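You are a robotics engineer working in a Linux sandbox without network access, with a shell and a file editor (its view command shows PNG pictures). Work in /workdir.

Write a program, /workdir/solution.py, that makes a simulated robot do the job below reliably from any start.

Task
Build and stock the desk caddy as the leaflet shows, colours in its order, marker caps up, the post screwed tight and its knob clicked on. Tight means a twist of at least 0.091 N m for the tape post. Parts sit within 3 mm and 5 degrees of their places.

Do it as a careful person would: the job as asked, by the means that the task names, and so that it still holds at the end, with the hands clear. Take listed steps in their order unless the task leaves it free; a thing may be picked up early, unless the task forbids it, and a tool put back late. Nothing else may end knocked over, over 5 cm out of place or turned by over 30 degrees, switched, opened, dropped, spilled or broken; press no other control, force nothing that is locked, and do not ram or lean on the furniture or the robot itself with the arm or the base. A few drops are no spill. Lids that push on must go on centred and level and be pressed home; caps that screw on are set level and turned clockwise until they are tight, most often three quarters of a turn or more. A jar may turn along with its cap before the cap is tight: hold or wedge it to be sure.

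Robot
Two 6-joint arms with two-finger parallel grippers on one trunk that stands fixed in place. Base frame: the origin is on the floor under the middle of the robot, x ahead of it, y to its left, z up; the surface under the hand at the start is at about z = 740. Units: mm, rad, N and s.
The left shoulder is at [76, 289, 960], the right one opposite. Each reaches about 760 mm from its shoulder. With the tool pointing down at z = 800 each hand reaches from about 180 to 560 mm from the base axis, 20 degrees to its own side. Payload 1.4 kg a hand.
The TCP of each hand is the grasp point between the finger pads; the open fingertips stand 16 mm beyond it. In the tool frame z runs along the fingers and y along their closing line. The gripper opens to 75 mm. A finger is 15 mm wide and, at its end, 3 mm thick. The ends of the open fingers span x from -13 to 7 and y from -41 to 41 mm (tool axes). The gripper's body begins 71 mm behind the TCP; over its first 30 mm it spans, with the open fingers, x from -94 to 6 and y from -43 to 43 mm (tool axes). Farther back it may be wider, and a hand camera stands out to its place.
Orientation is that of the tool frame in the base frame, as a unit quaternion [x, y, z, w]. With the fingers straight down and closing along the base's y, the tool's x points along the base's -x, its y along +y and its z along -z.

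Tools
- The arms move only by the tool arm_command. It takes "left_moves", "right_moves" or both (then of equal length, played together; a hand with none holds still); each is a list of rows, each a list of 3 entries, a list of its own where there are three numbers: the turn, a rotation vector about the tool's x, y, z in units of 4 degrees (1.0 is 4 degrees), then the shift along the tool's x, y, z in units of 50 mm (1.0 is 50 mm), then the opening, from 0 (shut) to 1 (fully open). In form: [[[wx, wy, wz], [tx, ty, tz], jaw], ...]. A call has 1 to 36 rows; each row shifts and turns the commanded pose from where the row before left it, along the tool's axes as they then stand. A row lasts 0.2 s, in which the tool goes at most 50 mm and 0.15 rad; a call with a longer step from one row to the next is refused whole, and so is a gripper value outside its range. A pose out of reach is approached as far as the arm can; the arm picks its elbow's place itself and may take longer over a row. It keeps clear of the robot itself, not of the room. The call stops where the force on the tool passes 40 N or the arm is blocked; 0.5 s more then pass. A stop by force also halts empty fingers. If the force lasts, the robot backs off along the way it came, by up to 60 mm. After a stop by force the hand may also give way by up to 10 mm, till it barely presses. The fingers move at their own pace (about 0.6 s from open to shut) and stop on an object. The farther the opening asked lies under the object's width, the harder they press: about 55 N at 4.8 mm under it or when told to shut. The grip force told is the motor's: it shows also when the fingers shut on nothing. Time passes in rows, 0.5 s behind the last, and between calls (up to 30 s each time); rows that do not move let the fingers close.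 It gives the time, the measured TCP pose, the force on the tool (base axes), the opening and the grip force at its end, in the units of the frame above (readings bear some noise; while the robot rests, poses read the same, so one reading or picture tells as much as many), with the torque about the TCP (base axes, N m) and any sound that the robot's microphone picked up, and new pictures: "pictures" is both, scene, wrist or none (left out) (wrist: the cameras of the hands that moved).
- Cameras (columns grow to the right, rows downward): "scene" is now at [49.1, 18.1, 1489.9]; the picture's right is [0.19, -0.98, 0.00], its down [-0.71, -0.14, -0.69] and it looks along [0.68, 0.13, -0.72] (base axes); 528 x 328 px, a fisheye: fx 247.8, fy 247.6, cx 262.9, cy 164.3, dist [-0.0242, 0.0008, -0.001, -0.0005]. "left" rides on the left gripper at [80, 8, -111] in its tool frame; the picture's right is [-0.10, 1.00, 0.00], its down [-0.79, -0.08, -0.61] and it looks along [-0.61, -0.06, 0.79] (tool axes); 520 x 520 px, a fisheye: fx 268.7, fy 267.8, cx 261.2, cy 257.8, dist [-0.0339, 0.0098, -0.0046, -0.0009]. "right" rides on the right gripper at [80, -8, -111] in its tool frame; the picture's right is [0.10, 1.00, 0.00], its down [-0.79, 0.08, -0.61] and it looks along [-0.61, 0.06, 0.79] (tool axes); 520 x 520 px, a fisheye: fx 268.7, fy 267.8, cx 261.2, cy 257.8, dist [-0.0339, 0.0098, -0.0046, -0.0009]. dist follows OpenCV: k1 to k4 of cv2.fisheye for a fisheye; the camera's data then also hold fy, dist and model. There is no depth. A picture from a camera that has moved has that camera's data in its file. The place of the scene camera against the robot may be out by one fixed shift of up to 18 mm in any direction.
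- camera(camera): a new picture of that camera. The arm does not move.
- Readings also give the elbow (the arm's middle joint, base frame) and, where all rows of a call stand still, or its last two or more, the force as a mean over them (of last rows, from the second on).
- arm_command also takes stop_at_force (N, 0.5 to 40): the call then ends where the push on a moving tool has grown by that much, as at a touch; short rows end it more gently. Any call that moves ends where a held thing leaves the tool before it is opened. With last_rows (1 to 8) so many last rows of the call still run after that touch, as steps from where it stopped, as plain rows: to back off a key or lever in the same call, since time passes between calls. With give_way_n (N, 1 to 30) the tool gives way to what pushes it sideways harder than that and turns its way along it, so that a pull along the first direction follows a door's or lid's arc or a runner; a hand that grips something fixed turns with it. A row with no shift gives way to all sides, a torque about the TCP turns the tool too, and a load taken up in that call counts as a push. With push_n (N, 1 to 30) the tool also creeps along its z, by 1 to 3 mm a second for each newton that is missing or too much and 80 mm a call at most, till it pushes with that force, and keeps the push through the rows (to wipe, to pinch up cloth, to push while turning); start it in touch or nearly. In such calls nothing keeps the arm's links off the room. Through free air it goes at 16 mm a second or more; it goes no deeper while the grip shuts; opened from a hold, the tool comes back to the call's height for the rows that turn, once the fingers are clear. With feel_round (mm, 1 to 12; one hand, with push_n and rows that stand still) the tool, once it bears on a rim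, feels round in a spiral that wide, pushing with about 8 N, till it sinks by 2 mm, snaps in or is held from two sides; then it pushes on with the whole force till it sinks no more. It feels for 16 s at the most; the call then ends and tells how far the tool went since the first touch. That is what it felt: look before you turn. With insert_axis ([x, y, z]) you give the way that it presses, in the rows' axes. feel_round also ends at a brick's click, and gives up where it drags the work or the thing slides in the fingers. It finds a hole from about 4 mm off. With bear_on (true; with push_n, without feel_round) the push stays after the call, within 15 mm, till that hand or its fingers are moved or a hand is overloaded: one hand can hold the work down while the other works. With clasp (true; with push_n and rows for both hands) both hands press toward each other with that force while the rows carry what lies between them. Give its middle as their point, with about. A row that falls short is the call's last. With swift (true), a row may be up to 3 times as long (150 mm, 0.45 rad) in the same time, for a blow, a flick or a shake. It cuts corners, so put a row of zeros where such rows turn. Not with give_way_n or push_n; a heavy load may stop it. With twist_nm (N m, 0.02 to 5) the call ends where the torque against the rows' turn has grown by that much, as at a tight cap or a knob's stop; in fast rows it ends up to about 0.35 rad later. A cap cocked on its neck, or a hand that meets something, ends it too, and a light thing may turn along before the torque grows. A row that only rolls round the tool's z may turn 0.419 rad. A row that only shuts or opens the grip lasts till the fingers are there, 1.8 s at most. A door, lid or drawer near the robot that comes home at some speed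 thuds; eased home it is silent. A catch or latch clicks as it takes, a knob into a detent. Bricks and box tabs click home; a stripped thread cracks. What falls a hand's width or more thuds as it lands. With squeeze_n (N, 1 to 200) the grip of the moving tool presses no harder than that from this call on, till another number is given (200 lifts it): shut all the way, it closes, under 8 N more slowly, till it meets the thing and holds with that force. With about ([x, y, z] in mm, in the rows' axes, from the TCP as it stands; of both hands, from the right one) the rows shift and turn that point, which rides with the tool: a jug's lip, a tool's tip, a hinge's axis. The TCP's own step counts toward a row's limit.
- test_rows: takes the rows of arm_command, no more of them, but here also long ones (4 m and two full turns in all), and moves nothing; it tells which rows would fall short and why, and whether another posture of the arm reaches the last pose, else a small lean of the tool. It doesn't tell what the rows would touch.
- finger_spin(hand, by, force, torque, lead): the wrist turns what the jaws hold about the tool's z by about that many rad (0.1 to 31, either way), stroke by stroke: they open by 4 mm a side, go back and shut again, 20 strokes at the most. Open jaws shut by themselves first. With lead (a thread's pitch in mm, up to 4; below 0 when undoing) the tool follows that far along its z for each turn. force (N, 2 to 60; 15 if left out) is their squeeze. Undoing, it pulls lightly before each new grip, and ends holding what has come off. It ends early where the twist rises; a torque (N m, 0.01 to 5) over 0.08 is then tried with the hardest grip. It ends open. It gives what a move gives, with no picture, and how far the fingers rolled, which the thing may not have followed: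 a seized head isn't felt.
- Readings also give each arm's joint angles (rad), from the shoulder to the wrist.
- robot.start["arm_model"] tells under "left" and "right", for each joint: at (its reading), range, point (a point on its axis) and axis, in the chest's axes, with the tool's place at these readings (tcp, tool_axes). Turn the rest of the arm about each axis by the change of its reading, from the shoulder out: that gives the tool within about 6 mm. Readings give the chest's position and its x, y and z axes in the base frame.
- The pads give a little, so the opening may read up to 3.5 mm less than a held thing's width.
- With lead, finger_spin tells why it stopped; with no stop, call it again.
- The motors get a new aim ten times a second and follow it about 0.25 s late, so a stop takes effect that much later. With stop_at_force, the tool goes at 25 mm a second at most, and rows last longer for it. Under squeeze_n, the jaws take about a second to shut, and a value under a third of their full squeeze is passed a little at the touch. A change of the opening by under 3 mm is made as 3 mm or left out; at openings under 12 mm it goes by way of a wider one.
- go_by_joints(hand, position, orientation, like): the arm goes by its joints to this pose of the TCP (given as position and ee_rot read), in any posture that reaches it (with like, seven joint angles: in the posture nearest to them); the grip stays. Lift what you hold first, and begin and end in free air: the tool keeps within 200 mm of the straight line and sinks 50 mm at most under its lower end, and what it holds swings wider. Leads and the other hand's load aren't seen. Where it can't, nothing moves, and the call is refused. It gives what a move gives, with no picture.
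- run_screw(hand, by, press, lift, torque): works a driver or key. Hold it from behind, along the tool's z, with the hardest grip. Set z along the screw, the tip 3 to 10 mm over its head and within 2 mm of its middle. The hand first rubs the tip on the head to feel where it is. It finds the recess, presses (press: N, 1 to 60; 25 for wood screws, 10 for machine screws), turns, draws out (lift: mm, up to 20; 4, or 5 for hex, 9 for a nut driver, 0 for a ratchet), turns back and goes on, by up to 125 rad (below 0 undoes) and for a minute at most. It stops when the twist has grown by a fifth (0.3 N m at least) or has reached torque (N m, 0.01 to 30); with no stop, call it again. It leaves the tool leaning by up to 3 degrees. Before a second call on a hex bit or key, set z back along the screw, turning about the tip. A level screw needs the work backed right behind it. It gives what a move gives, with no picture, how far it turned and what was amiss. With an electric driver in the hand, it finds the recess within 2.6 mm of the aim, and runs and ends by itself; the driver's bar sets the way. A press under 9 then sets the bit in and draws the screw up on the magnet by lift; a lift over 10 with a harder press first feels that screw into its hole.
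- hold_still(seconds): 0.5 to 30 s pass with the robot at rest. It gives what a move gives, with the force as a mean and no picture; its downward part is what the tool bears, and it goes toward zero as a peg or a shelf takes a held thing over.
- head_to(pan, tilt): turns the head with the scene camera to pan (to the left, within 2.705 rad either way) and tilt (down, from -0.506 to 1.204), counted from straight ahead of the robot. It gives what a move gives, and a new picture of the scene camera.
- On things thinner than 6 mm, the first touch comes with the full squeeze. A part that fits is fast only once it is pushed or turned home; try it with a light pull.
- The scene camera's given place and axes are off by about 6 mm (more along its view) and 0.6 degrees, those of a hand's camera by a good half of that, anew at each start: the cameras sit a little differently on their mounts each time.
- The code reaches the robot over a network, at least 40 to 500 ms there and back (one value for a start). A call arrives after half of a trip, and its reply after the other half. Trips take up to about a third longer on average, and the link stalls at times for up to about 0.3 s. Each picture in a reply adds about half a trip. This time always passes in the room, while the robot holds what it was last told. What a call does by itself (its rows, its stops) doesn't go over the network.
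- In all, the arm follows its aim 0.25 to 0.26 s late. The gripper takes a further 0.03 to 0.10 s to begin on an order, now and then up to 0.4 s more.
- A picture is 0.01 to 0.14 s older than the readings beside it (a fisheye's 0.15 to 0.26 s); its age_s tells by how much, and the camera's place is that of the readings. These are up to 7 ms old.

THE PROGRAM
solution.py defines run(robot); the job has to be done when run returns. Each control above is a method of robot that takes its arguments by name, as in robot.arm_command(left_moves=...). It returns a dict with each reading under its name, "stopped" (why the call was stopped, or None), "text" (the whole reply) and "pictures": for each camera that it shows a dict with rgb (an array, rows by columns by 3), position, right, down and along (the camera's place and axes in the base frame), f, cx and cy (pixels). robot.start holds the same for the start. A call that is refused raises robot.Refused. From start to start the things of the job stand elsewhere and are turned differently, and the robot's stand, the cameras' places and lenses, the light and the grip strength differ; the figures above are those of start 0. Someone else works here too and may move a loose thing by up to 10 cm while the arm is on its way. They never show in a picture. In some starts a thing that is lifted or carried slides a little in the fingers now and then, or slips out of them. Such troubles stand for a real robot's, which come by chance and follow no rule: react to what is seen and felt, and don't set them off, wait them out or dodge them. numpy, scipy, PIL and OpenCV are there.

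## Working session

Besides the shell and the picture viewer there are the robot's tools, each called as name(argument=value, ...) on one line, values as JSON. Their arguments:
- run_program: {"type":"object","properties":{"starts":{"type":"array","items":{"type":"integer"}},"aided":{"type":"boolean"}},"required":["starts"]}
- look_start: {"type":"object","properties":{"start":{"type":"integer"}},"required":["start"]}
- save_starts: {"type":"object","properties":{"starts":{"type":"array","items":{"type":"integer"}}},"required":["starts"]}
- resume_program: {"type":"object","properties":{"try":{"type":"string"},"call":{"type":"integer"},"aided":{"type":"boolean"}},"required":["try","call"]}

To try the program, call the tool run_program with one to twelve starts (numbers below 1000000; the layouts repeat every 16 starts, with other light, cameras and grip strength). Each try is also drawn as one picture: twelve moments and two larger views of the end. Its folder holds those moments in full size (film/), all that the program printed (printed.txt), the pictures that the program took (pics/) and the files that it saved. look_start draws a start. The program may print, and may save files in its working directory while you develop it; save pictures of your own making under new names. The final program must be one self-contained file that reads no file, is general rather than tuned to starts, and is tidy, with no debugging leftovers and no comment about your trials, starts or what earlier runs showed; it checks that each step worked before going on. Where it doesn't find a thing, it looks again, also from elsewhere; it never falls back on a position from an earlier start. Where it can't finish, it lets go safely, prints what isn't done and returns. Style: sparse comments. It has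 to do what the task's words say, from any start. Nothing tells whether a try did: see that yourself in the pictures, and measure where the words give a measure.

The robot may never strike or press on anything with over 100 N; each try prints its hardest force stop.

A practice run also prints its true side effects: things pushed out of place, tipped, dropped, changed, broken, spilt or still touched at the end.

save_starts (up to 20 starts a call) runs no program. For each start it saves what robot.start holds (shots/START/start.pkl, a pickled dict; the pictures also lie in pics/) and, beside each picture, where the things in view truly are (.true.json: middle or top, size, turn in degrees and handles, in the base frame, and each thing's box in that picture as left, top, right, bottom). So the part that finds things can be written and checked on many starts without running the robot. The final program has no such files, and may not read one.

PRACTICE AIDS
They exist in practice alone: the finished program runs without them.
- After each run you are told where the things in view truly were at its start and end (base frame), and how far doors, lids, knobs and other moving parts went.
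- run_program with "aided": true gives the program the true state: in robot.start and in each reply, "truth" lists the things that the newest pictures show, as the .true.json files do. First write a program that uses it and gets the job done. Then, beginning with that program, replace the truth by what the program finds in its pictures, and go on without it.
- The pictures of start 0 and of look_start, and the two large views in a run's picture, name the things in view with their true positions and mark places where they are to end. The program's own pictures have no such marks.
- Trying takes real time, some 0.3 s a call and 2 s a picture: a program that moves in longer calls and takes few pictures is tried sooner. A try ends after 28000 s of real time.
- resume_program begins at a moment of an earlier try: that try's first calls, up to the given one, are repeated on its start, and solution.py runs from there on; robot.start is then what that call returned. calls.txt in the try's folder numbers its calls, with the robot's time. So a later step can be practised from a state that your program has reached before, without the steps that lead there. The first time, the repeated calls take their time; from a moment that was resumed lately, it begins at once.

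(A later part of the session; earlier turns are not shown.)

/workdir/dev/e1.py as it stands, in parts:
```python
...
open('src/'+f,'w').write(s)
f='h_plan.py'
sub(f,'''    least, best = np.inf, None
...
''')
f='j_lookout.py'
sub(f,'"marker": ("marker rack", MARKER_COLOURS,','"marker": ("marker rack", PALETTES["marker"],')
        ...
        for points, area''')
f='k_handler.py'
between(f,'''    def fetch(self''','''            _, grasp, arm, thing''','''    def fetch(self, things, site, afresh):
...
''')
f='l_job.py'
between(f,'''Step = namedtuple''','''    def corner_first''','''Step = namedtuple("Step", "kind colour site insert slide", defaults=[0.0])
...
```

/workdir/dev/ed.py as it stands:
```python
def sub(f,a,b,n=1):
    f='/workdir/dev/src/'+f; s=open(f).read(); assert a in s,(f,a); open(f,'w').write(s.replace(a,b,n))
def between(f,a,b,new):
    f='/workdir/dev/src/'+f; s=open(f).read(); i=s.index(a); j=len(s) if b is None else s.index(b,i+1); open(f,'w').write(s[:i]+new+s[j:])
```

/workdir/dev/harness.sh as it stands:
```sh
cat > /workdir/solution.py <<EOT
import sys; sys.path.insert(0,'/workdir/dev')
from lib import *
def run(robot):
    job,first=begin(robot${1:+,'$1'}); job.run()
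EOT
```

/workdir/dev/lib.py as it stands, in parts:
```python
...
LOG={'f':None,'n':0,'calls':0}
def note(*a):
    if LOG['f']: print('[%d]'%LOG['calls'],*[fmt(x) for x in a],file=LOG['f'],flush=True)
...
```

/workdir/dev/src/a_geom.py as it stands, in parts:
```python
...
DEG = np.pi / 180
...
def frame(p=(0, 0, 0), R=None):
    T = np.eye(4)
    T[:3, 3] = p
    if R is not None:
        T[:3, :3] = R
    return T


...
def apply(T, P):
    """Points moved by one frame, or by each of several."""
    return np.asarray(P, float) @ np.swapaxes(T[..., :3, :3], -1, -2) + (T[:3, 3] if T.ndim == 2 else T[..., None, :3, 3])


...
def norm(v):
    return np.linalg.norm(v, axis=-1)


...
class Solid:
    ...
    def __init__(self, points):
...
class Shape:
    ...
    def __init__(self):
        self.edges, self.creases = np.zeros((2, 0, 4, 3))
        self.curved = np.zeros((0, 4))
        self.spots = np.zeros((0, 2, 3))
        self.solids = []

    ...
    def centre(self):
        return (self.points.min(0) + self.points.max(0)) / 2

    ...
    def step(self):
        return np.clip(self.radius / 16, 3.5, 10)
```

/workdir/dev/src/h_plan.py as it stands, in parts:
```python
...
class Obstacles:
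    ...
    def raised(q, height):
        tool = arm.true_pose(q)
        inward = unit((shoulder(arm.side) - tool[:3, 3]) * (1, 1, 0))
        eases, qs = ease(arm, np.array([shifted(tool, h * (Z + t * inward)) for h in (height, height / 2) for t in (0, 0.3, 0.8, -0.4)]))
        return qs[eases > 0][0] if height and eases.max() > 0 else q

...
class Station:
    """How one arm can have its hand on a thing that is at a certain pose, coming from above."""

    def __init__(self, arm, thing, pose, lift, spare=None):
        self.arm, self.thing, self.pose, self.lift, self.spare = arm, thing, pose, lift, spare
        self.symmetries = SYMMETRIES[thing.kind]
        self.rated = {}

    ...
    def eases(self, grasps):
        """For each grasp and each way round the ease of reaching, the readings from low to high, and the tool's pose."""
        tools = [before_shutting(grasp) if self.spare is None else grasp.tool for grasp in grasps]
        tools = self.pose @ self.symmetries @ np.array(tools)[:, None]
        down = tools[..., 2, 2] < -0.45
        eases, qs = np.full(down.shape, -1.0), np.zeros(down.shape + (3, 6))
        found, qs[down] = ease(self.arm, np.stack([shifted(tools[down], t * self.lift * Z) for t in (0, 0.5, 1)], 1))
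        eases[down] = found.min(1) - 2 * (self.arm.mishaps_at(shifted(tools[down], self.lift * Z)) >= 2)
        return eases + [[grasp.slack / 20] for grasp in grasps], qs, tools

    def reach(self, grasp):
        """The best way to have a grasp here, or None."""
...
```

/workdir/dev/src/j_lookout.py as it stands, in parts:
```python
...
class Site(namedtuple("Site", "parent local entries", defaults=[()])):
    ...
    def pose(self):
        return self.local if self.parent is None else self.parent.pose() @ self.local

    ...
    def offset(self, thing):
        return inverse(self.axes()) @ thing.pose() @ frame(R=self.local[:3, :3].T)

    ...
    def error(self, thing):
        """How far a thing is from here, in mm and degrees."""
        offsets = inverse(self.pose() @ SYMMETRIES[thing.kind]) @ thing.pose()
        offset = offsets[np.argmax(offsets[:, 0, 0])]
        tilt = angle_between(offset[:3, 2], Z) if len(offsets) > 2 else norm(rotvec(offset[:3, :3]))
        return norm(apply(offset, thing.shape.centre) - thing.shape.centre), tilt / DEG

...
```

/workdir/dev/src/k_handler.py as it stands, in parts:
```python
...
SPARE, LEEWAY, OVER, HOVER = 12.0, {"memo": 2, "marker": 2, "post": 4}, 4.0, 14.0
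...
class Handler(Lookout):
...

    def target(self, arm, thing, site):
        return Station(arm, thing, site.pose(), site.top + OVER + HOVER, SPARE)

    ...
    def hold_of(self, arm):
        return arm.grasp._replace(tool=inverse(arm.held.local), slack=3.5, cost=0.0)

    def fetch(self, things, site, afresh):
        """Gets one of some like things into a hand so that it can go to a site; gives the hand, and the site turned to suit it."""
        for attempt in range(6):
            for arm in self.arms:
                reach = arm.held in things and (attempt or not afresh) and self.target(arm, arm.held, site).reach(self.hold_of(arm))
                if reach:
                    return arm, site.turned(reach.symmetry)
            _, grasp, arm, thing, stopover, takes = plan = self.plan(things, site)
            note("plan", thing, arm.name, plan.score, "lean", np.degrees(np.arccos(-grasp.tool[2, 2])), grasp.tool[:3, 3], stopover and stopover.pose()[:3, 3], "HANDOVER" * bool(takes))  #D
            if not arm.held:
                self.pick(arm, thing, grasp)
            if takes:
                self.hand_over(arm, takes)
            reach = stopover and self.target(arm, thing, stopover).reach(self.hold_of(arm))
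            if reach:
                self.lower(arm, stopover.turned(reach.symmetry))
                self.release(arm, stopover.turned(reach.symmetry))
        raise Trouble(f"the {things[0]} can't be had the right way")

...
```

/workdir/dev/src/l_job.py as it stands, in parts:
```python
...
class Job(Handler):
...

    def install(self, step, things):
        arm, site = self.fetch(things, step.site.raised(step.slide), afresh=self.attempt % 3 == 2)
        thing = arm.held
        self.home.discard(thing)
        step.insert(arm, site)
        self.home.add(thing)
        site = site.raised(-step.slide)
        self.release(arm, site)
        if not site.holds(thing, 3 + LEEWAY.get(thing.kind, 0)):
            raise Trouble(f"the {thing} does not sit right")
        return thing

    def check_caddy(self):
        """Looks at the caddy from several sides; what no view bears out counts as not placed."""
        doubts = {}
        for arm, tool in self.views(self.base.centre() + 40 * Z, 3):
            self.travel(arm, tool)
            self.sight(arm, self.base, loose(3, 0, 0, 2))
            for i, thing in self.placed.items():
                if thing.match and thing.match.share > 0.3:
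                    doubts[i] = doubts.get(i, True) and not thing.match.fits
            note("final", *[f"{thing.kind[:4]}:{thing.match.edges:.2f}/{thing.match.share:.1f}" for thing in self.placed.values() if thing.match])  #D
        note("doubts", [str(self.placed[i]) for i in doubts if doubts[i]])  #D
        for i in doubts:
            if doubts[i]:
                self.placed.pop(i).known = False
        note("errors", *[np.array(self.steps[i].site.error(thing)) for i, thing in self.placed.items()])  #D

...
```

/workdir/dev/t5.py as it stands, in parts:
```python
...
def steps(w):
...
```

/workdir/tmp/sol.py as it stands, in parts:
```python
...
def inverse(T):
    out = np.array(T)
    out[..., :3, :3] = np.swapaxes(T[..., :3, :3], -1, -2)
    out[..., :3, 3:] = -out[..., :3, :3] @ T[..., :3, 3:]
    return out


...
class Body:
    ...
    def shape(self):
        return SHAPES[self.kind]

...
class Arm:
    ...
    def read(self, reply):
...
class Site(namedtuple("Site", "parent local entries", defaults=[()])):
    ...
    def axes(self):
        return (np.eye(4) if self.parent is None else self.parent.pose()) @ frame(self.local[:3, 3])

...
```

```bash
cd /workdir; ls dev; cat dev/lib.py; cat dev/build.py; cat dev/ed.py; nproc; free -g | head -2; df -h /workdir | tail -1
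```

```text
__pycache__
_e.py
_t.py
b1.py
ba.py
build.py
d1.py
d2.py
d3.py
d4.py
d5.py
d6.py
d7.py
d8.py
d9.py
dry.py
dry16.sh
dv.py
e1.py
ed.py
ends.py
ent.py
err.py
err50.py
explib.py
f1.py
f2.py
f3.py
f4.py
f5.py
fing.py
fitshape.py
full.py
harness.sh
k2.py
k3.py
k4.py
k5.py
k6.py
k7.py
k8.py
kfit.py
kin.py
kn.py
kp.py
l1.py
lib.py
m1.py
m2.py
m3.py
m4.py
m5.py
m6.py
old
old_geom.py
ov.py
plot.py
run16.sh
s1.py
s2.py
s3.py
s4.py
s5.py
s6.py
sc.py
sc2.py
sc3.py
sc4.py
sheet.py
shp.py
slides.py
src
st.py
st2.py
st3.py
st4.py
t1.py
t2.py
t3.py
t4.py
t5.py
t6.py
tr.sh
util.py
w1.py
z.py
z2.py
import sys,glob,pickle,time,os
sys.path.insert(0,'/workdir/dev')
for _f in sorted(glob.glob('/workdir/dev/src/*.py')): exec(compile(open(_f).read(),_f,'exec'))
from PIL import Image
np.set_printoptions(precision=2,suppress=True,linewidth=200)
def save(im,path): Image.fromarray(np.clip(np.asarray(im),0,255).astype(np.uint8)).save(path)
def tile(ims,n):
    ims=list(ims); h=max(i.shape[0] for i in ims); w=max(i.shape[1] for i in ims)
    ims=[np.pad(i,((0,h-i.shape[0]),(0,w-i.shape[1]),(0,0))) for i in ims]
    while len(ims)%n: ims.append(ims[0]*0)
    return np.vstack([np.hstack(ims[i:i+n]) for i in range(0,len(ims),n)])
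def survey_log(s): return pickle.load(open(glob.glob(f'/workdir/runs/01[01]_start{s}')[0]+'/log.pkl','rb'))
def draw(world,pic,bodies=None,k=2,gam=0.7,box=None,col=(255,0,0)):
    im=cv2.resize((255*(pic.rgb/255.)**gam).astype(np.uint8),None,fx=k,fy=k,interpolation=cv2.INTER_CUBIC)
    if bodies is None:
        bodies=world.present()+[f for a in world.arms if a.camera is pic.camera for f in a.fingers]
    for o in (world.outlines(pic,bodies) if bodies else []):
        for u in (o.uv+.5)*k-.5: cv2.circle(im,(int(round(u[0])),int(round(u[1]))),1 if k>3 else 0,col,-1)
    if box is not None: im=im[max(0,int(box[1]*k)):int(box[3]*k),max(0,int(box[0]*k)):int(box[2]*k)]
    return np.ascontiguousarray(np.rot90(im,2)) if pic.rgb.shape[0]==520 else im
def yaw_of(T): return np.arctan2(T[1,0],T[0,0])
def truth_of(r):
    T={}
    for t in r.get('truth',[]): T.setdefault(t['name'],[]).append(t)
    return T
def tpose(ts,z=740):
    c=np.mean([t['centre'] for t in ts],0); return flat(c[0],c[1],z,ts[0]['yaw']*DEG)
# ---- dev harness
LOG={'f':None,'n':0,'calls':0}
def note(*a):
    if LOG['f']: print('[%d]'%LOG['calls'],*[fmt(x) for x in a],file=LOG['f'],flush=True)
def fmt(x):
    if isinstance(x,Match): return '<e%.2f c%.2f s%.2f n%d%s>'%(x.edges,x.colour,x.share,x.count,'' if x.fits else ' NO')
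    if isinstance(x,(float,np.floating)): return '%.2f'%x
    if isinstance(x,np.ndarray): return '('+' '.join('%.1f'%v for v in x.ravel())+')'
    return x
WATCH=set()
def record(job,tool,r):
    with open('stiff.pkl','ab') as f:
        for a in job.arms: pickle.dump((LOG['calls'],tool,a.side,joints_for(a.side,a.command)[0],joints_for(a.side,read_pose(r,a.name))[0],r[a.name+'_force'],r[a.name+'_wrist_torque'],r.get(a.name+'_mean force'),r['stopped']),f)
def odd(tool,r):
    new=[k for k in r if not k.startswith(('left','right','chest','head')) and k not in('stopped','text','clock','pictures','truth')]
    if new: note('ODD',{k:r[k] for k in new})
    for t in r.get('truth',[]):
        if t['name'] in WATCH: note('TRUTH',t)
    if r['stopped']: note('STOPPED',r['stopped'])
def snap(job,pic):
    if LOG['f']:
        ok,png=cv2.imencode('.png',pic.rgb)
        d=dict(f=pic.focus[0],fy=pic.focus[1],cx=pic.middle[0],cy=pic.middle[1],dist=pic.distortion)
        pickle.dump((job.world,pic.camera,d,png),open('ov/%04d.pkl'%LOG['calls'],'wb'))
def unsnap(run,call,start='*'):
    w,cam,d,png=pickle.load(open(glob.glob(f'/workdir/runs/{run:03d}_start{start}/ov/{call:04d}.pkl')[0],'rb'))
    d['rgb']=cv2.imdecode(png,1); return w,Picture(d,cam)
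def show(job,pic):
    if LOG['f']:
        cv2.imwrite('ov/%04d.jpg'%LOG['calls'],draw(job.world,pic,k=2)[...,::-1],[cv2.IMWRITE_JPEG_QUALITY,92])
class Counted:
    def __init__(s,robot): s.r=robot; s.start=robot.start; s.Refused=robot.Refused; s.last=robot.start
    def __getattr__(s,n):
        def f(**k):
            LOG['calls']+=1; s.last=getattr(s.r,n)(**k); return s.last
        return f
def checkpoint(job,tag):
    r,job.robot=job.robot,None; pickle.dump((LOG['calls'],tag,job),open('ck_%04d.pkl'%LOG['calls'],'wb')); job.robot=r; note('=== checkpoint',tag)
def begin(robot,ck=None):
    LOG['f']=open('log.txt','w'); LOG['calls']=0; os.makedirs('ov',exist_ok=True); robot=Counted(robot)
    if ck is None: return Job(robot),0
    LOG['calls'],tag,job=pickle.load(open(ck,'rb')); job.robot=robot; return job,tag

ROLL_COLOURS,MEMO_COLOURS,MARKER_COLOURS=(PALETTES[k] for k in('roll','memo','marker'))

# ---- practice-only faults
import traceback
class Faulty(Job):
    drops={}; moves={}; twists={}
    def now(s): return min(i for i in range(99) if i not in s.placed)
    def follow(s,arm,qs,free=True,newtons=0.0):
        if arm.held and traceback.extract_stack()[-2].name=='travel' and s.now() in s.drops:
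            k=max(2,int(len(qs)*s.drops.pop(s.now()))); super().follow(arm,qs[:k]); note('TROUBLE (injected drop)',arm.held,arm.held.centre())
            arm.jaw=min(75,arm.width+25); s.play(arm,arm.rows([arm.command]*3),squeeze_n=200); arm.jaw=0; s.play(arm,arm.rows([arm.command]*5),squeeze_n=20); qs=qs[k:]
        return super().follow(arm,qs,free,newtons)
    def shove(s,t):
        rng=np.random.default_rng(s.now()); O=Obstacles(s.arms[0],t.family(),other_arm=False)
        for _ in range(300):
            d=rng.uniform(25,90)*rot(Z,rng.uniform(0,7))@X; T=shifted(turned(t.local,rng.normal()*0.2*Z,t.centre()),d)
            if O.tree.query(apply(T,t.shape.skin))[0].min()>12 and 230<T[0,3]<620: t.local=T; note('TROUBLE (injected move)',t,d); return
    def fetch(s,things,site,afresh):
        m=s.moves.pop(s.now(),None)
        if m: s.shove(s.base if m=='base' else things[0].root())
        arm,site=super().fetch(things,site,afresh)
        k=s.twists.pop(s.now(),None)
        if k: arm.held.local=turned(arm.held.local,k*DEG*Y,PAD); note('TROUBLE (injected pivot)',k)
        return arm,site
def start_number(): return int(os.getcwd().split('start')[-1])
def faulty(job,drops={},moves={},twists={}):
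    job.__class__=Faulty; job.twists=dict(twists); job.drops=dict(drops); job.moves=dict(moves); return job
import glob,re,sys,py_compile
parts=[]
for f in sorted(glob.glob('/workdir/dev/src/*.py')):
    parts.append('\n'.join(l for l in open(f).read().rstrip().split('\n') if not l.rstrip().endswith('#D')))
s='\n\n\n'.join(parts)+'\n\n\ndef run(robot):\n    Job(robot).run()\n'
s=re.sub(r'\n{4,}','\n\n\n',s)
s=re.sub(r'\n\n\n(    def )',r'\n\n\1',s)
out=sys.argv[1] if len(sys.argv)>1 else '/workdir/solution.py'
open(out,'w').write(s); py_compile.compile(out,'/tmp/x.pyc',doraise=True)
import ast,builtins,symtable
top=symtable.symtable(s,out,'exec'); names={x.get_name() for x in top.get_symbols() if x.is_assigned() or x.is_imported() or x.is_namespace()}|set(dir(builtins))
used=set()
def walk(t):
    for x in t.get_symbols():
        if x.is_referenced() and (x.is_global() or t is top):
            used.add(x.get_name())
            if x.get_name() not in names: print('UNDEFINED',x.get_name(),t.get_name())
    for c in t.get_children(): walk(c)
walk(top)
print(out,len(s.split('\n')),'lines; unused:',sorted(names-used-set(dir(builtins))-{'run'}), 'longest',max(map(len,s.split('\n'))))
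def sub(f,a,b,n=1):
    f='/workdir/dev/src/'+f; s=open(f).read(); assert a in s,(f,a); open(f,'w').write(s.replace(a,b,n))
def between(f,a,b,new):
    f='/workdir/dev/src/'+f; s=open(f).read(); i=s.index(a); j=len(s) if b is None else s.index(b,i+1); open(f,'w').write(s[:i]+new+s[j:])
2
               total        used        free      shared  buff/cache   available
Mem:               3           0           3           0           0           3
/dev/vda        252G  8.0G   74G  10% /
```

```bash
cd /workdir; ls shots 2>/dev/null | head; f=$(ls shots/*/pics/*scene*.true.json 2>/dev/null | head -1); echo $f; head -c 1200 $f; echo; cat dev/src/e_world.py
```

```text
0
1
10
11
12
13
14
15
2
3
shots/0/pics/000_scene.true.json
{"time_s": 0.0, "things": [{"name": "caddy base", "centre": [405.0, -30.0, 753.0], "size": [282.0, 96.0, 26.0], "yaw": -88.0, "tilt": 0, "foot_top_z": [740.0, 766.0], "box": [250, 222, 341, 264]}, {"name": "long caddy wall", "centre": [249.0, -31.0, 772.0], "size": [187.0, 5.0, 57.0], "yaw": -103.0, "tilt": 0, "foot_top_z": [744.0, 801.0], "box": [260, 269, 325, 301]}, {"name": "long caddy wall", "centre": [290.0, -40.0, 772.0], "size": [187.0, 5.0, 57.0], "yaw": -103.0, "tilt": 0, "foot_top_z": [744.0, 801.0], "box": [265, 257, 330, 289]}, {"name": "caddy cross wall", "centre": [461.0, 276.0, 777.0], "size": [78.0, 5.0, 66.0], "yaw": -4.0, "tilt": 0, "foot_top_z": [744.0, 810.0], "box": [203, 196, 216, 221]}, {"name": "caddy cross wall", "centre": [459.0, 238.0, 777.0], "size": [78.0, 5.0, 66.0], "yaw": -4.0, "tilt": 0, "foot_top_z": [744.0, 810.0], "box": [214, 198, 225, 224]}, {"name": "caddy cross wall", "centre": [456.0, 200.0, 777.0], "size": [78.0, 5.0, 66.0], "yaw": -4.0, "tilt": 0, "foot_top_z": [744.0, 810.0]}, {"name": "caddy cross wall",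 "centre": [454.0, 162.0, 777.0], "size": [78.0, 5.0, 66.0], "yaw": -4.0, "tilt": 0, "foot_top_z": [744.0, 810.0]}, {"name": "marker pl
# ---------------------------------------------------------------- the estimate of all poses


def loose(xy, z, tilt, yaw):
    """The spread of a pose, in mm and degrees."""
    return np.array([xy, xy, z, tilt * DEG, tilt * DEG, yaw * DEG])


Match = namedtuple("Match", "edges colour share count fits")
REACHES = (3.5, 2.5, 2, 2)  # how many pixels away edges are sought, round by round
ENOUGH_SPOTS = 12  # with fewer spots in view, colour gets less say against the edges
SWELL = 0.25  # by how many pixels a whole outline may look too fat or too thin


class Body:
    """Something with a pose relative to its parent (the room, if there is none)."""

    def __init__(self, world, kind, colour=None, parent=None, local=None, spread=None):
        self.world, self.kind, self.colour = world, kind, colour
        self.parent, self.local = parent, np.eye(4) if local is None else local
        self.at = None if spread is None else world.enrol(self, spread)
        self.known, self.misses, self.match = local is not None, 0, None

    def __str__(self):
        return f"{self.colour} {self.kind}" if self.kind in ("roll", "memo", "marker") else self.kind

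    @property
    def shape(self):
        return SHAPES[self.kind]

    def pose(self):
        return self.local if self.parent is None else self.parent.pose() @ self.local

    def centre(self):
        return apply(self.pose(), self.shape.centre)

    def lowest(self):
        return apply(self.pose(), self.shape.points)[:, 2].min()

    def jacobian(self):
        """How the body moves about the origin with each figure of the estimate."""
        J = np.zeros((6, len(self.world.covariance))) if self.parent is None else self.parent.jacobian()
        if self.at is not None:
            J[:, self.at] += adjoint(frame(self.pose()[:3, 3], None if self.parent is None else self.parent.pose()[:3, :3]))
        return J

    def nudge(self, d):
        self.local = frame(self.local[:3, 3] + d[:3], rot(d[3:], 1.0) @ self.local[:3, :3])

    def put(self, parent, local, spread):
        self.parent, self.local, self.known, self.misses = parent, local, True, 0
        self.world.forget(self.at, 0.0, spread)

    def loosen(self, spread, about=None):
        """Allows for a motion against the parent, about the body's origin or about a point in the parent's axes."""
        root = adjoint(frame(np.zeros(3) if about is None else about - self.local[:3, 3])) * spread
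        self.world.covariance[self.at, self.at] += root @ root.T
        return root @ root.T

    def root(self):
        return self.parent.root() if isinstance(self.parent, Body) else self

    def family(self):
        return [self] + [b for child in self.world.things if child.parent is self for b in child.family()]


class Outline:
    """The edges and colour spots of a body that one picture should show."""

    def __init__(self, body, picture, pose=None):
        self.body, pose = body, body.pose() if pose is None else pose
        eye = apply(inverse(pose), picture.eye)
        stride = max(1, int(norm(eye - body.shape.centre) / 300))
        self.points, self.directions, self.outward = body.shape.contour(eye)[::stride].swapaxes(0, 1)
        self.spots = body.shape.facing_spots(eye)

    def measure(self, picture, pose=None):
        pose = self.body.pose() if pose is None else pose
        W = apply(pose, self.points)
        self.uv, self.flow = picture.flow(W)
        along = picture.project(W + 0.5 * self.directions @ pose[:3, :3].T) - self.uv
        self.normals = unit(along)[:, ::-1] * (-1, 1)
        self.length = np.minimum(2.5 * norm(along), 1)
        self.rows = np.einsum("ni,nij->nj", self.normals, self.flow)
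        self.swell = (unit(self.rows[:, :3]) * unit(self.outward @ pose[:3, :3].T)).sum(1)
        self.spot_uv, self.spot_flow = picture.flow(apply(pose, self.spots))
        return self

    def judge(self, picture, least):
        self.measure(picture)
        offsets, weights = picture.edges_near(self.uv, self.normals, np.full(len(self.uv), 2.0))
        edges = np.average((np.abs(offsets) < 0.9) & (weights > 0.25), weights=self.length + 1e-6)
        colour = picture.likeness(self.body.colour, self.spot_uv).mean() if len(self.spots) >= 3 else 0.5
        return Match(edges, colour, self.share, len(self.points), edges + 0.25 * colour > least)


def climb(views, covariance, rng):
    """The small motion, within a spread, that best lays outlines on their pictures; and how well edges and colours agree."""
    values, vectors = np.linalg.eigh(covariance)
    root, lines = vectors * np.sqrt(np.maximum(values, 0)), []
    for picture, outlines in views:
        uv, flow, normals = (np.concatenate([getattr(o, name) for o in outlines]) for name in ("uv", "flow", "normals"))
        some = rng.permutation(len(uv))[:260 // len(views)]
        lines.append((picture, uv[some], flow[some] @ root, normals[some]))
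    spots = [(picture, o.body.colour, o.spot_uv, o.spot_flow @ root) for picture, outlines in views for o in outlines if len(o.spots)]
    count, flow = sum(len(s[2]) for s in spots) + 1e-9, np.concatenate([line[2] for line in lines])

    def evidence(z):
        def moved(uv, flow):
            return uv + (z @ flow.reshape(-1, 6).T).reshape(len(z), -1, 2)
        edges = sum(picture.ridge_at(moved(uv, f), normals).sum(1) for picture, uv, f, normals in lines)
        colour = sum(picture.likeness(c, moved(uv, f)).sum(1) for picture, c, uv, f in spots)
        return edges / len(flow), np.zeros(len(z)) + colour / count

    def merit(z):
        return np.dot((1, 0.4 * min(1, count / ENOUGH_SPOTS)), evidence(z)) - 0.003 * (z * z).sum(1)

    gains, axes = np.linalg.eigh(np.einsum("nij,nik->jk", flow, flow) / len(flow))
    pixels = np.sqrt(np.maximum(gains, 1e-9))
    z = 1.3 * rng.normal(size=(int(np.clip(30 * np.prod(1 + pixels / 2), 100, 6000)), 6))
    z[0] = 0
    z = z[np.argsort(-merit(z))[:4 + len(z) // 250]]
    for step in np.geomspace(2.5, 0.35, 14):
        tries = z[:, None] + (rng.normal(size=(len(z), 14, 6)) * np.minimum(step / pixels, 0.5) * 0.7) @ axes.T
        tries[:, 0] = z
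        merits = merit(tries.reshape(-1, 6)).reshape(len(z), -1)
        z = tries[np.arange(len(z)), merits.argmax(1)]
    z = z[merits.max(1).argmax()]
    return (root @ z, *np.ravel(evidence(z[None])))


class World:
    """A Kalman filter over the errors of the arms and cameras and the poses of all things, fed by edges."""

    def __init__(self):
        self.covariance, self.members = np.zeros((0, 0)), []
        self.things, self.arms, self.back_wall = [], [], np.inf
        self.rng = np.random.default_rng(0)

    def enrol(self, member, spread):
        at = slice(len(self.covariance), len(self.covariance) + len(spread))
        self.covariance = block_diag(self.covariance, np.diag(np.square(spread)))
        self.members.append(member)
        return at

    def forget(self, at, kept, spread):
        self.covariance[at] *= np.reshape(kept, (-1, 1))
        self.covariance[:, at] *= kept
        self.covariance[at, at] += np.diag(np.square(spread))

    def shift(self, change, picture):
        for member in self.members:
            member.nudge(change[member.at])
        picture.aim()

    def add(self, kind, colour, parent=None, local=None, spread=loose(1, 1, 1, 1)):
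        self.things.append(Body(self, kind, colour, parent, local, spread))
        return self.things[-1]

    def present(self):
        return [thing for thing in self.things if thing.known and thing.root().known]

    def blockers(self, picture, without=()):
        """All convex bodies that can hide something: their owner, the body, its pose and a margin."""
        out = [(thing, solid, pose, 0.4) for thing in self.present() if thing not in without
               for pose in [thing.pose()] for solid in thing.shape.solids]
        return out + picture.robot

    def visible(self, picture, W, owners, blockers):
        seen = picture.covers(picture.project(W))
        sight, distance = unit(W - picture.eye), norm(W - picture.eye)
        for owner, solid, pose, grow in blockers:
            to = apply(pose, solid.centre) - picture.eye
            reach = solid.radius + 2 * grow
            cone = np.sqrt(to @ to - reach ** 2) if to @ to > reach ** 2 else -np.inf
            near = np.flatnonzero(seen & (sight @ to > cone) & (distance > norm(to) - reach))
            if len(near):
                back = inverse(pose)
                margin = np.where(owners[near] == id(owner), -0.3, grow)[:, None]
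                seen[near] &= ~solid.hides(apply(back, picture.eye), apply(back, W[near]), margin)
        return seen

    def outlines(self, picture, bodies, blockers=None):
        """What should be seen of some bodies."""
        outlines = [Outline(body, picture) for body in bodies]
        if not outlines:
            return []
        sets = [apply(o.body.pose(), np.r_[o.points, o.spots]) for o in outlines]
        owners = np.concatenate([np.full(len(P), id(o.body)) for P, o in zip(sets, outlines)])
        seen = self.visible(picture, np.concatenate(sets), owners, self.blockers(picture) if blockers is None else blockers)
        for o, keep in zip(outlines, np.split(seen, np.cumsum([len(P) for P in sets]))):
            n = len(o.points)
            o.share = keep[:n].sum() / max(n, 1)
            o.points, o.directions, o.outward, o.spots = o.points[keep[:n]], o.directions[keep[:n]], o.outward[keep[:n]], o.spots[keep[n:]]
        return [o.measure(picture) for o in outlines if len(o.points) >= 6]

    def relative(self, picture, outlines):
        camera = picture.camera.jacobian()
        return np.concatenate([o.body.jacobian() - camera for o in outlines])

    def blur(self, outlines, reference):
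        """How many pixels each outline may be off against a camera or another body."""
        J = reference.jacobian()
        S = [o.body.jacobian() - J for o in outlines]
        return np.array([np.sqrt(abs(np.mean(((o.rows @ (s @ self.covariance @ s.T)) * o.rows).sum(1)))) for o, s in zip(outlines, S)])

    def rough_fit(self, picture, outlines):
        """The change of the estimate that lays outlines on the picture as one rigid group with the first."""
        S = self.relative(picture, outlines[:1])
        spread = S @ self.covariance @ S.T
        move = climb([(picture, outlines)], spread, self.rng)[0]
        return self.covariance @ S.T @ np.linalg.lstsq(spread, move, rcond=1e-14)[0]

    def fine_fit(self, picture, outlines, change, reaches):
        """Fits outlines to their nearest edges; returns the change of the estimate and its new covariance."""
        S = self.relative(picture, outlines)
        cross = self.covariance @ S.T
        about = [adjoint(frame(apply(o.body.pose(), o.points.mean(0)))) * np.r_[[1] * 3, [0.5 / o.body.shape.radius] * 3]
                 * norm(o.body.centre() - picture.eye) / 2000 for o in outlines]
        slack = block_diag(*[a @ a.T for a in about])
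        total = S @ cross + slack
        splits = np.cumsum([len(o.points) for o in outlines])[:-1]
        for reach in reaches:
            uv, normals = np.concatenate([o.measure(picture).uv for o in outlines]), np.concatenate([o.normals for o in outlines])
            found = picture.edges_near(uv, normals, np.full(len(uv), reach))
            offsets, weights = (np.split(a, splits) for a in found)
            step = np.zeros((len(outlines), 6))
            for _ in range(3):
                A, b = [], []
                for o, d, w, s in zip(outlines, offsets, weights, step):
                    w = 3.0 * w * o.length / (1 + ((d - o.rows @ s) / (0.3 * reach)) ** 2) ** 2
                    weighted = o.rows.T * w - np.outer(o.rows.T @ (w * o.swell), w * o.swell) / (w @ o.swell ** 2 + SWELL ** -2)
                    A.append(weighted @ o.rows)
                    b.append(weighted @ d)
                A = block_diag(*A)
                gain = np.linalg.inv(np.eye(len(A)) + A @ total)
                pull = gain @ (np.concatenate(b) + A @ S @ change)
                step = (total @ pull - S @ change).reshape(-1, 6)
            self.shift(cross @ pull - change, picture)
            change = cross @ pull
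        covariance = self.covariance - cross @ gain @ A @ cross.T
        return change, (covariance + covariance.T) / 2

    def promise(self, picture, bodies, change):
        """How well some bodies would lie on their edges after a fine fit that sets out from a change of the estimate."""
        self.shift(change, picture)
        outlines = self.outlines(picture, bodies)
        if outlines:
            change = self.fine_fit(picture, outlines, change, REACHES)[0]
        edges = sum(o.judge(picture, 0).edges for o in outlines)
        self.shift(-change, picture)
        return edges

    def fit(self, picture, outlines, rough, least=0.48):
        """Takes in what a picture tells of those outlines that it bears out."""
        bodies, change = [o.body for o in outlines], np.zeros(len(self.covariance))
        if rough:
            starts, held = (change, self.rough_fit(picture, outlines)), bodies[0].root().parent is not None
            change = max(starts, key=lambda start: self.promise(picture, bodies, start)) if held else starts[1]
            self.shift(change, picture)
            outlines = self.outlines(picture, bodies)
        good, reaches = outlines, REACHES
        while good:
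            change, covariance = self.fine_fit(picture, good, change, reaches)
            for o in outlines:
                o.body.match = o.judge(picture, least)
            kept = [o for o in good if o.body.match.fits]
            if len(kept) == len(good):
                self.covariance = covariance
                return True
            good, reaches = kept, (2.5, 2)
        self.shift(-change, picture)
        return False

    def look(self, picture):
        """Updates the estimate from a picture; each thing's match then tells how well it was seen there."""
        fingers = [finger for arm in self.arms if arm.camera is picture.camera and not arm.held and arm.width > 25 for finger in arm.fingers]
        for body in self.things + fingers:
            body.match = None
        picture.robot = [entry for arm in self.arms for entry in arm.blockers(picture)] + [(self, DECK, np.eye(4), 2.0)]
        waiting = self.present() + fingers
        outlines = self.outlines(picture, waiting)
        while outlines:
            blur = self.blur(outlines, picture.camera)
            first = np.argmax([np.sqrt(len(o.points)) / max(b, 1) for o, b in zip(outlines, blur)])
            outlines.insert(0, outlines.pop(first))
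            carrier = outlines[0].body.root().parent
            close = self.blur(outlines, outlines[0].body) < (2.5 if blur[first] > 1.2 else 1.2)
            group = [o for o, near in zip(outlines, close) if near and o.body.root().parent is carrier]
            self.fit(picture, group, blur[first] > 1.2)
            waiting = [o.body for o in outlines if o not in group]
            outlines = self.outlines(picture, waiting)

    def seek(self, picture, body, spread, about=None, least=0.68):
        """Looks for a body in a wider spread, which is taken back if it is not there either."""
        added = body.loosen(spread, about)
        outlines = self.outlines(picture, [part for part in body.family() if part.known])
        if not (outlines and self.fit(picture, outlines, True, least)):
            self.covariance[body.at, body.at] -= added
```

```bash
cd /workdir; ls runs | sed 's/_.*//' | uniq -c | tr '\n' ' '; echo; ls runs/*/log.txt | sed 's/_start.*//' | uniq -c | tr '\n' ' '; echo; ls runs/*/ck_*.pkl 2>/dev/null | sed 's/_start.*//' | uniq -c | tr '\n' ' '; ls tmp | head -50; ls runs/050_start313; du -sh runs
```

```text
      1 003       1 004       2 005       1 006       1 007       2 008       1 009      12 010       4 011       1 012       1 013       1 014       1 015       1 016       1 017       1 018       1 019       4 020       1 021       1 022       2 023       2 024       1 025       1 026       1 027       1 028       2 029       1 030       1 031       1 032       1 033       2 034       8 035       8 036       8 037       8 038      12 039      12 040      12 041      12 042      12 043      12 044       3 045       1 046      12 047       4 048      12 049      12 050       4 051 
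      1 runs/013       1 runs/014       1 runs/016       1 runs/017       1 runs/018       1 runs/019       1 runs/021       2 runs/023       2 runs/024       1 runs/025       1 runs/026       1 runs/027       1 runs/028       2 runs/029       1 runs/030       1 runs/031       1 runs/032       1 runs/033       2 runs/034       8 runs/035       8 runs/036       8 runs/037       8 runs/038       4 runs/051 
      8 runs/014       8 runs/016       1 runs/021       4 runs/024       1 runs/025      11 runs/026       8 runs/027       7 runs/028      19 runs/029       1 runs/031       7 runs/032      38 runs/034      90 runs/035     116 runs/036      46 runs/037     152 runs/038       8 runs/051 a.png
a0.png
a1.png
a67.png
a72.png
b.png
ba_008_start0.pkl
ba_008_start6.pkl
colours.pkl
e1.png
e2.png
e3.png
ends49_50.txt
lay0.pkl
lay1.pkl
lay10.pkl
lay11.pkl
lay12.pkl
lay13.pkl
lay14.pkl
lay15.pkl
lay2.pkl
lay3.pkl
lay4.pkl
lay5.pkl
lay6.pkl
lay7.pkl
lay8.pkl
lay9.pkl
o1
o2
sc16.png
sc17.png
sc18.png
sc19.png
sc20.png
sc21.png
sc22.png
sc23.png
sc24.png
sc25.png
sc26.png
sc27.png
sc28.png
sc29.png
sc30.png
sc31.png
sol.py
truth.txt
calls.txt
film
film.png
pics
printed.txt
solution.py
6.5G	runs
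```

```bash
cd /workdir; ls runs/049_start300; for s in 327 343 375; do echo == $s; grep -E "plan|TROUBLE|released|level|second|checkpoint|touch|seen" runs/051_start$s/log.txt | cut -c1-160; done; cat dev/tr.sh; cat dev/dry16.sh; sed -n 1,60p dev/dry.py
```

```text
== 327
[34] plan long wall right 0.61 lean 50.00 (8.4 0.0 48.3) None 
[51]   touch -1.51 (3.5 0.7 3.0)
[54]   level (-1.5 0.2 -0.5 0.1 0.1 0.1) force (-10.2 -1.8 1.3)
[55]   seen (-0.6 0.2 -0.3 0.0 0.2 0.1) force (-7.9 -1.0 1.0)
[59]   released (0.4 -0.0 -3.3 -0.1 -1.2 0.3)
[59] TROUBLE the long wall does not sit right
[62] plan long wall right 0.65 lean 50.00 (8.4 0.0 48.3) None 
[78]   touch -0.14 (-3.1 -0.8 3.6)
[89]   level (-4.5 -0.7 5.7 -0.6 0.5 0.1) force (-7.8 -0.4 3.9)
[89] TROUBLE the long wall is not down in its groove
[96]   second look <e0.89 c0.59 s0.86 n376> (1.8 0.1 -0.6 -0.0 0.4 -0.1)
[96] === checkpoint 1
[103]   second look <e0.89 c0.66 s0.87 n380> (0.3 -0.0 -0.1 0.0 0.0 -0.0)
[112]   touch -1.65 (1.0 -0.1 4.0)
[115]   level (-3.1 0.6 0.2 0.2 0.2 0.1) force (-0.3 1.4 3.3)
[116]   seen (-4.9 -0.1 -0.9 0.0 0.3 -0.2) force (-0.3 0.3 1.9)
[120]   released (0.2 -0.2 -2.9 0.0 -1.7 0.4)
[120] === checkpoint 2
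== 343
[45] plan long wall right 0.75 lean 50.00 (8.4 0.0 48.3) None 
[64]   touch -3.07 (1.5 0.4 2.1)
[67]   level (0.3 0.6 0.5 0.1 -0.2 0.1) force (-8.7 -2.0 2.5)
[68]   seen (1.1 0.4 -0.5 0.2 0.3 -0.0) force (-8.8 -1.5 2.3)
[72]   released (0.1 0.2 -3.1 -0.1 -0.9 0.1)
[72] TROUBLE the long wall does not sit right
[75] plan long wall right 0.63 lean 50.00 (8.4 0.0 48.3) None 
[91]   touch -0.35 (0.4 -0.3 3.4)
[104]   level (-5.9 0.2 6.3 0.1 0.5 0.1) force (-6.4 -0.2 4.0)
[104] TROUBLE the long wall is not down in its groove
[111]   second look <e0.78 c0.75 s0.88 n386> (1.2 0.1 0.2 -0.1 0.8 -0.0)
[111] plan long wall right 0.89 lean 50.26 (7.8 -0.2 48.3) (380.7 32.6 744.8) 
[125]   released (-0.4 0.2 -2.1 -0.2 -0.9 0.1)
[125] plan long wall left 0.36 lean 50.00 (-2.4 0.0 48.3) None 
[143]   touch -2.87 (4.8 -2.1 1.7)
[150]   level (6.2 -0.6 9.0 -0.3 -1.3 -0.3) force (9.2 -4.5 4.7)
[150] TROUBLE the long wall is not down in its groove
[157]   second look <e0.84 c0.84 s0.83 n364> (1.4 -0.1 2.2 0.1 0.8 0.0)
[157] === checkpoint 1
[164]   second look <e0.81 c0.86 s0.84 n372> (-0.7 -0.0 -1.2 0.0 -0.2 0.0)
[173]   touch 1.94 (-0.9 0.2 3.9)
[176]   level (0.9 0.2 -1.5 0.1 -0.2 0.2) force (-3.5 1.3 1.3)
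[177]   seen (1.2 1.0 -1.4 0.3 1.0 0.4) force (-4.5 2.1 1.7)
[181]   released (-0.8 -0.3 0.5 -1.4 0.0 -0.4)
[181] === checkpoint 2
== 375
[34] plan long wall right 0.61 lean 50.00 (8.4 0.0 48.3) None 
[51]   touch -0.88 (-0.3 0.3 2.7)
[54]   level (-1.2 0.8 -0.1 0.2 -0.1 -0.1) force (4.8 1.3 3.2)
[55]   seen (0.6 0.7 1.2 -0.0 0.4 -0.2) force (3.9 1.2 2.7)
[59]   released (0.1 0.2 -2.8 -0.3 -0.9 0.1)
[59] === checkpoint 1
[60] plan long wall right 1.53 lean 30.00 (6.5 0.0 49.9) None 
[76]   touch -1.94 (1.7 0.6 2.6)
[79]   level (-0.3 0.5 -0.5 0.4 -0.4 -0.0) force (-5.2 -0.5 2.0)
[80]   seen (-1.2 0.6 -1.1 0.3 0.2 0.2) force (-4.1 -1.5 1.9)
[84]   released (0.9 0.4 -0.7 -0.1 -1.3 0.3)
[84] === checkpoint 2
for d in /workdir/runs/$(printf %03d $1)_*; do echo == $(basename $d) $(stat -c %y $d/log.txt | cut -c12-19); grep -E "TROUBLE|STOPPED|SHORT|doubts \[.+\]|find again|seek|check |ODD|Error" $d/log.txt | grep -v "'snap'}" | cut -c1-${3:-130} | awk '{k=$0; sub(/^\[[0-9]+\]/,"",k); if (k!=p) print; p=k}' | head -${2:-12}; done
export OMP_NUM_THREADS=1; cd /workdir/dev; (timeout 570 python dry.py $1 0 1 2 3 4 5 6 15 > ../tmp/o1 2>&1 &  timeout 570 python dry.py $1 7 8 9 10 11 12 13 14 > ../tmp/o2 2>&1; wait); cat ../tmp/o1 ../tmp/o2 | cut -c1-400
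from lib import *
import lib,traceback
lib.record=lambda *a:None
class Mock:
    class Refused(Exception): pass
    def __init__(s,start):
        s.start=start; s.T={n:read_pose(start,n) for n in('left','right')}; s.w={'left':75.,'right':75.}; s.grip=10; s.rows=0; s.calls=0; s.hits=[]
    def reply(s):
        r={'stopped':None,'heard':'snap'}; s.calls+=1
        for n in s.T:
            r[n+'_position']=s.T[n][:3,3]; r[n+'_ee_rot']=Rotation.from_matrix(s.T[n][:3,:3]).as_quat(); r[n+'_gripper_width']=s.w[n]
            r[n+'_force']=r[n+'_wrist_torque']=(0,0,0.6); r[n+'_grip_force']=0
        return r
    def go_by_joints(s,hand,position,orientation):
        s.T[hand]=frame(position,Rotation.from_quat(orientation).as_matrix()); return s.reply()
    def arm_command(s,**k):
        for n in s.T:
            for w,t,j in k.get(n+'_moves',[]):
                s.T[n]=s.T[n]@frame(np.array(t)*50,rot(np.array(w)*4*DEG,1.0)); s.w[n]=j*75 if j else s.grip; s.rows+=1
        return s.reply()
class Dry(Job):
    def look(s,arm=None): pass
    def sight(s,*a,**k): pass
    def check_seat(s,*a): pass
    def watch_load(s,*a): pass
    def shut_on(s,arm,thing,grasp): s.robot.grip=grasp.width-1; super().shut_on(arm,thing,grasp)
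    def follow(s,arm,qs,free=True,newtons=0):
        e=ease(arm,arm.true_pose(np.array(qs)))[0].min()
        if e<-0.16: note('UNREACH',e,traceback.extract_stack()[-3].name); s.warn.append('U%.2f'%e)
        return super().follow(arm,qs,free,0)
def load(n,jitter=None):
    start=survey_log(16+n)[-1][2]; job=Dry(Mock(start)); job.warn=[]; w=job.world
    for a in job.arms:
        a.band=np.zeros(6); a.learn=lambda:None; a.errors[PLAY]=0
    L=pickle.load(open(f'../tmp/lay{n}.pkl','rb')); todo=list(w.things)
    for k,c,kn,p,l in L:
        t=next(t for t in todo if t.kind==k); todo.remove(t); t.colour=c if k in('roll','memo','marker') else t.colour; t.local=l; t.known=kn
    job.mind_wall(); job.mind_edges(); job.screwed=5.0; return job
ORDER=dict(roll=("purple","orange","black","white"),memo=("yellow","pink"),marker=("red","blue","green"))
lib.checkpoint=lambda *a:None
def run(n,verbose=False,shake=None):
    job=load(n); out=[]; t0=time.time(); LOG['f']=sys.stdout if verbose else None
    if shake: shake(job)
    plan=job.plan
    def logged(*a,**k):
        p=plan(*a,**k); out.append('%s%s%.1f/%d%s'%(p.thing.kind[:2],p.arm.name[0].upper(),p.score,np.degrees(np.arccos(-p.grasp.tool[2,2])),'*'*bool(p.stopover)+'H'*bool(p.takes))); return p
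    job.plan=logged
    for arm in job.arms: job.step_aside(arm)
    job.steps=job.list_steps(ORDER)
    for i,step in enumerate(job.steps):
        try:
            job.take_step(i)
        except Trouble as e:
            out.append('!!%s!!'%str(e).replace('no hand can bring the','NO').replace("can't be had the right way",'LOOP')); t=next(t for t in job.things(step.kind,step.colour) if t not in job.placed.values())
            for a in job.arms:
                a.held=None; a.command=job.robot.T[a.name]=tool_pose(a.side,*ASIDE); a.read(job.robot.reply())
            t.put(job.base,step.site.local,np.zeros(6)); job.placed[i]=t
    try: job.check_caddy(); job.stand_clear()
    except Trouble as e: out.append('!!end %s'%e)
    print(n,'%.0fs'%(time.time()-t0),*[o for i,o in enumerate(out) if ('a' in sys.argv or o[0] in '!a' or '*' in o or float(o[3:].split('/')[0])<1.05) and '-3' not in o],*job.warn,flush=True)
```

```bash
cd /workdir/dev; cat > _e.py <<'EOF'
from ed import *
sub('j_lookout.py','''        """How far a thing is from here, in mm and degrees."""''','''        """How far a thing is from here, in mm and degrees. It may seem a little too deep, but can't be."""''')
sub('j_lookout.py','''        return norm(apply(offset, thing.shape.centre) - thing.shape.centre), tilt / DEG''','''        away = apply(offset, thing.shape.centre) - thing.shape.centre
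        return norm(away + np.clip(-away[2], 0, 3) * Z), tilt / DEG''')
sub('l_job.py','''    def install(self, step, things):
        arm, site = self.fetch(things, step.site.raised(step.slide), afresh=self.attempt % 3 == 2)''','''    def install(self, step, things):
        """Puts one of some like things in place; one that has left its rack goes first, as it may be in the way."""
        racks = [site.parent for site in self.berths.get(step.kind, [])]
        things = [thing for thing in things if thing.parent not in racks] or things
        arm, site = self.fetch(things, step.site.raised(step.slide), afresh=self.attempt % 3 == 2)''')
# hysteresis for mishaps
sub('h_plan.py','''    def __init__(self, arm, thing, pose, lift, spare=None):
        self.arm, self.thing, self.pose, self.lift, self.spare = arm, thing, pose, lift, spare''','''    def __init__(self, arm, thing, pose, lift, spare=None, wary=True):
        self.arm, self.thing, self.pose, self.lift, self.spare, self.wary = arm, thing, pose, lift, spare, wary''')
sub('h_plan.py','''found.min(1) - 2 * (self.arm.mishaps_at''','''found.min(1) - 2 * self.wary * (self.arm.mishaps_at''')
sub('k_handler.py','''    def target(self, arm, thing, site):
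        return Station(arm, thing, site.pose(), site.top + OVER + HOVER, SPARE)''','''    def target(self, arm, thing, site, wary=True):
        return Station(arm, thing, site.pose(), site.top + OVER + HOVER, SPARE, wary)''')
sub('k_handler.py','''self.target(arm, arm.held, site).reach(self.hold_of(arm))
                if reach:
                    return arm''','''self.target(arm, arm.held, site, not attempt).reach(self.hold_of(arm))
                if reach:
                    return arm''')
sub('k_handler.py','''reach = stopover and self.target(arm, thing, stopover).reach(self.hold_of(arm))''','''reach = stopover and self.target(arm, thing, stopover, False).reach(self.hold_of(arm))''')
sub('l_job.py','''        note("doubts",''','''        note("OFFSETS", *[apply(self.steps[i].site.offset(t), apply(frame(R=self.steps[i].site.local[:3, :3]), t.shape.centre))[:2] - t.shape.centre[:2] for i, t in self.placed.items()])  #D
        note("doubts",''')
EOF
python _e.py && python build.py ../tmp/sol.py; grep -n "wary\|not attempt" src/*.py | cut -c1-220; sed -n '/def fetch/,/def hand_over/p' src/k_handler.py; grep -n "centre" src/a_geom.py
```

```text
UNDEFINED self top
../tmp/sol.py 2536 lines; unused: [] longest 161
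src/h_plan.py:197:    def __init__(self, arm, thing, pose, lift, spare=None, wary=True):
src/h_plan.py:198:        self.arm, self.thing, self.pose, self.lift, self.spare, self.wary = arm, thing, pose, lift, spare, wary
src/h_plan.py:213:        eases[down] = found.min(1) - 2 * self.wary * (self.arm.mishaps_at(shifted(tools[down], self.lift * Z)) >= 2)
src/k_handler.py:25:    def target(self, arm, thing, site, wary=True):
src/k_handler.py:26:        return Station(arm, thing, site.pose(), site.top + OVER + HOVER, SPARE, wary)
src/k_handler.py:107:                reach = arm.held in things and (attempt or not afresh) and self.target(arm, arm.held, site, not attempt).reach(self.hold_of(arm))
    def fetch(self, things, site, afresh):
        """Gets one of some like things into a hand so that it can go to a site; gives the hand, and the site turned to suit it."""
        for attempt in range(6):
            for arm in self.arms:
                reach = arm.held in things and (attempt or not afresh) and self.target(arm, arm.held, site, not attempt).reach(self.hold_of(arm))
                if reach:
                    return arm, site.turned(reach.symmetry)
            _, grasp, arm, thing, stopover, takes = plan = self.plan(things, site)
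            note("plan", thing, arm.name, plan.score, "lean", np.degrees(np.arccos(-grasp.tool[2, 2])), grasp.tool[:3, 3], stopover and stopover.pose()[:3, 3], "HANDOVER" * bool(takes))  #D
            if not arm.held:
                self.pick(arm, thing, grasp)
            if takes:
                self.hand_over(arm, takes)
            reach = stopover and self.target(arm, thing, stopover, False).reach(self.hold_of(arm))
            if reach:
                self.lower(arm, stopover.turned(reach.symmetry))
                self.release(arm, stopover.turned(reach.symmetry))
        raise Trouble(f"the {things[0]} can't be had the right way")

    def hand_over(self, giver, grasps):
133:        self.centre = (self.points.min(0) + self.points.max(0)) / 2
134:        self.radius = norm(self.points - self.centre).max()
263:    def centre(self):
268:        return norm(self.points - self.centre).max()
```

```bash
cd /workdir/dev; cat > _e.py <<'EOF'
from ed import *
between('l_job.py','''        note("OFFSETS"''','''        note("doubts",''','''        note("OFFSETS", *[apply(inverse(self.steps[i].site.axes()), t.centre())[:2] for i, t in self.placed.items()])  #D
''')
s=open('lib.py').read()
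s=s.replace('''            LOG['calls']+=1; s.last=getattr(s.r,n)(**k); return s.last''','''            LOG['calls']+=1; s.last=getattr(s.r,n)(**k)
            if s.last.get('truth') and s.last.get('pictures'):
                with open('truth.pkl','ab') as g: pickle.dump((LOG['calls'],s.last['truth']),g)
            return s.last''')
open('lib.py','w').write(s)
EOF
python _e.py && python build.py ../tmp/sol.py; timeout 500 python dry.py 7 3 2>&1 | tail -5; bash harness.sh; cat ../solution.py
```

```text
UNDEFINED self top
../tmp/sol.py 2536 lines; unused: [] longest 161
7 35s loL0.7/50 crL2.6/10* plL-0.7/19* plL0.3/45 poR1.2/119* meR0.8/40
3 22s loR0.4/50 plL0.1/19 meL0.7/40 maR0.8/50
import sys; sys.path.insert(0,'/workdir/dev')
from lib import *
def run(robot):
    job,first=begin(robot); job.run()
```

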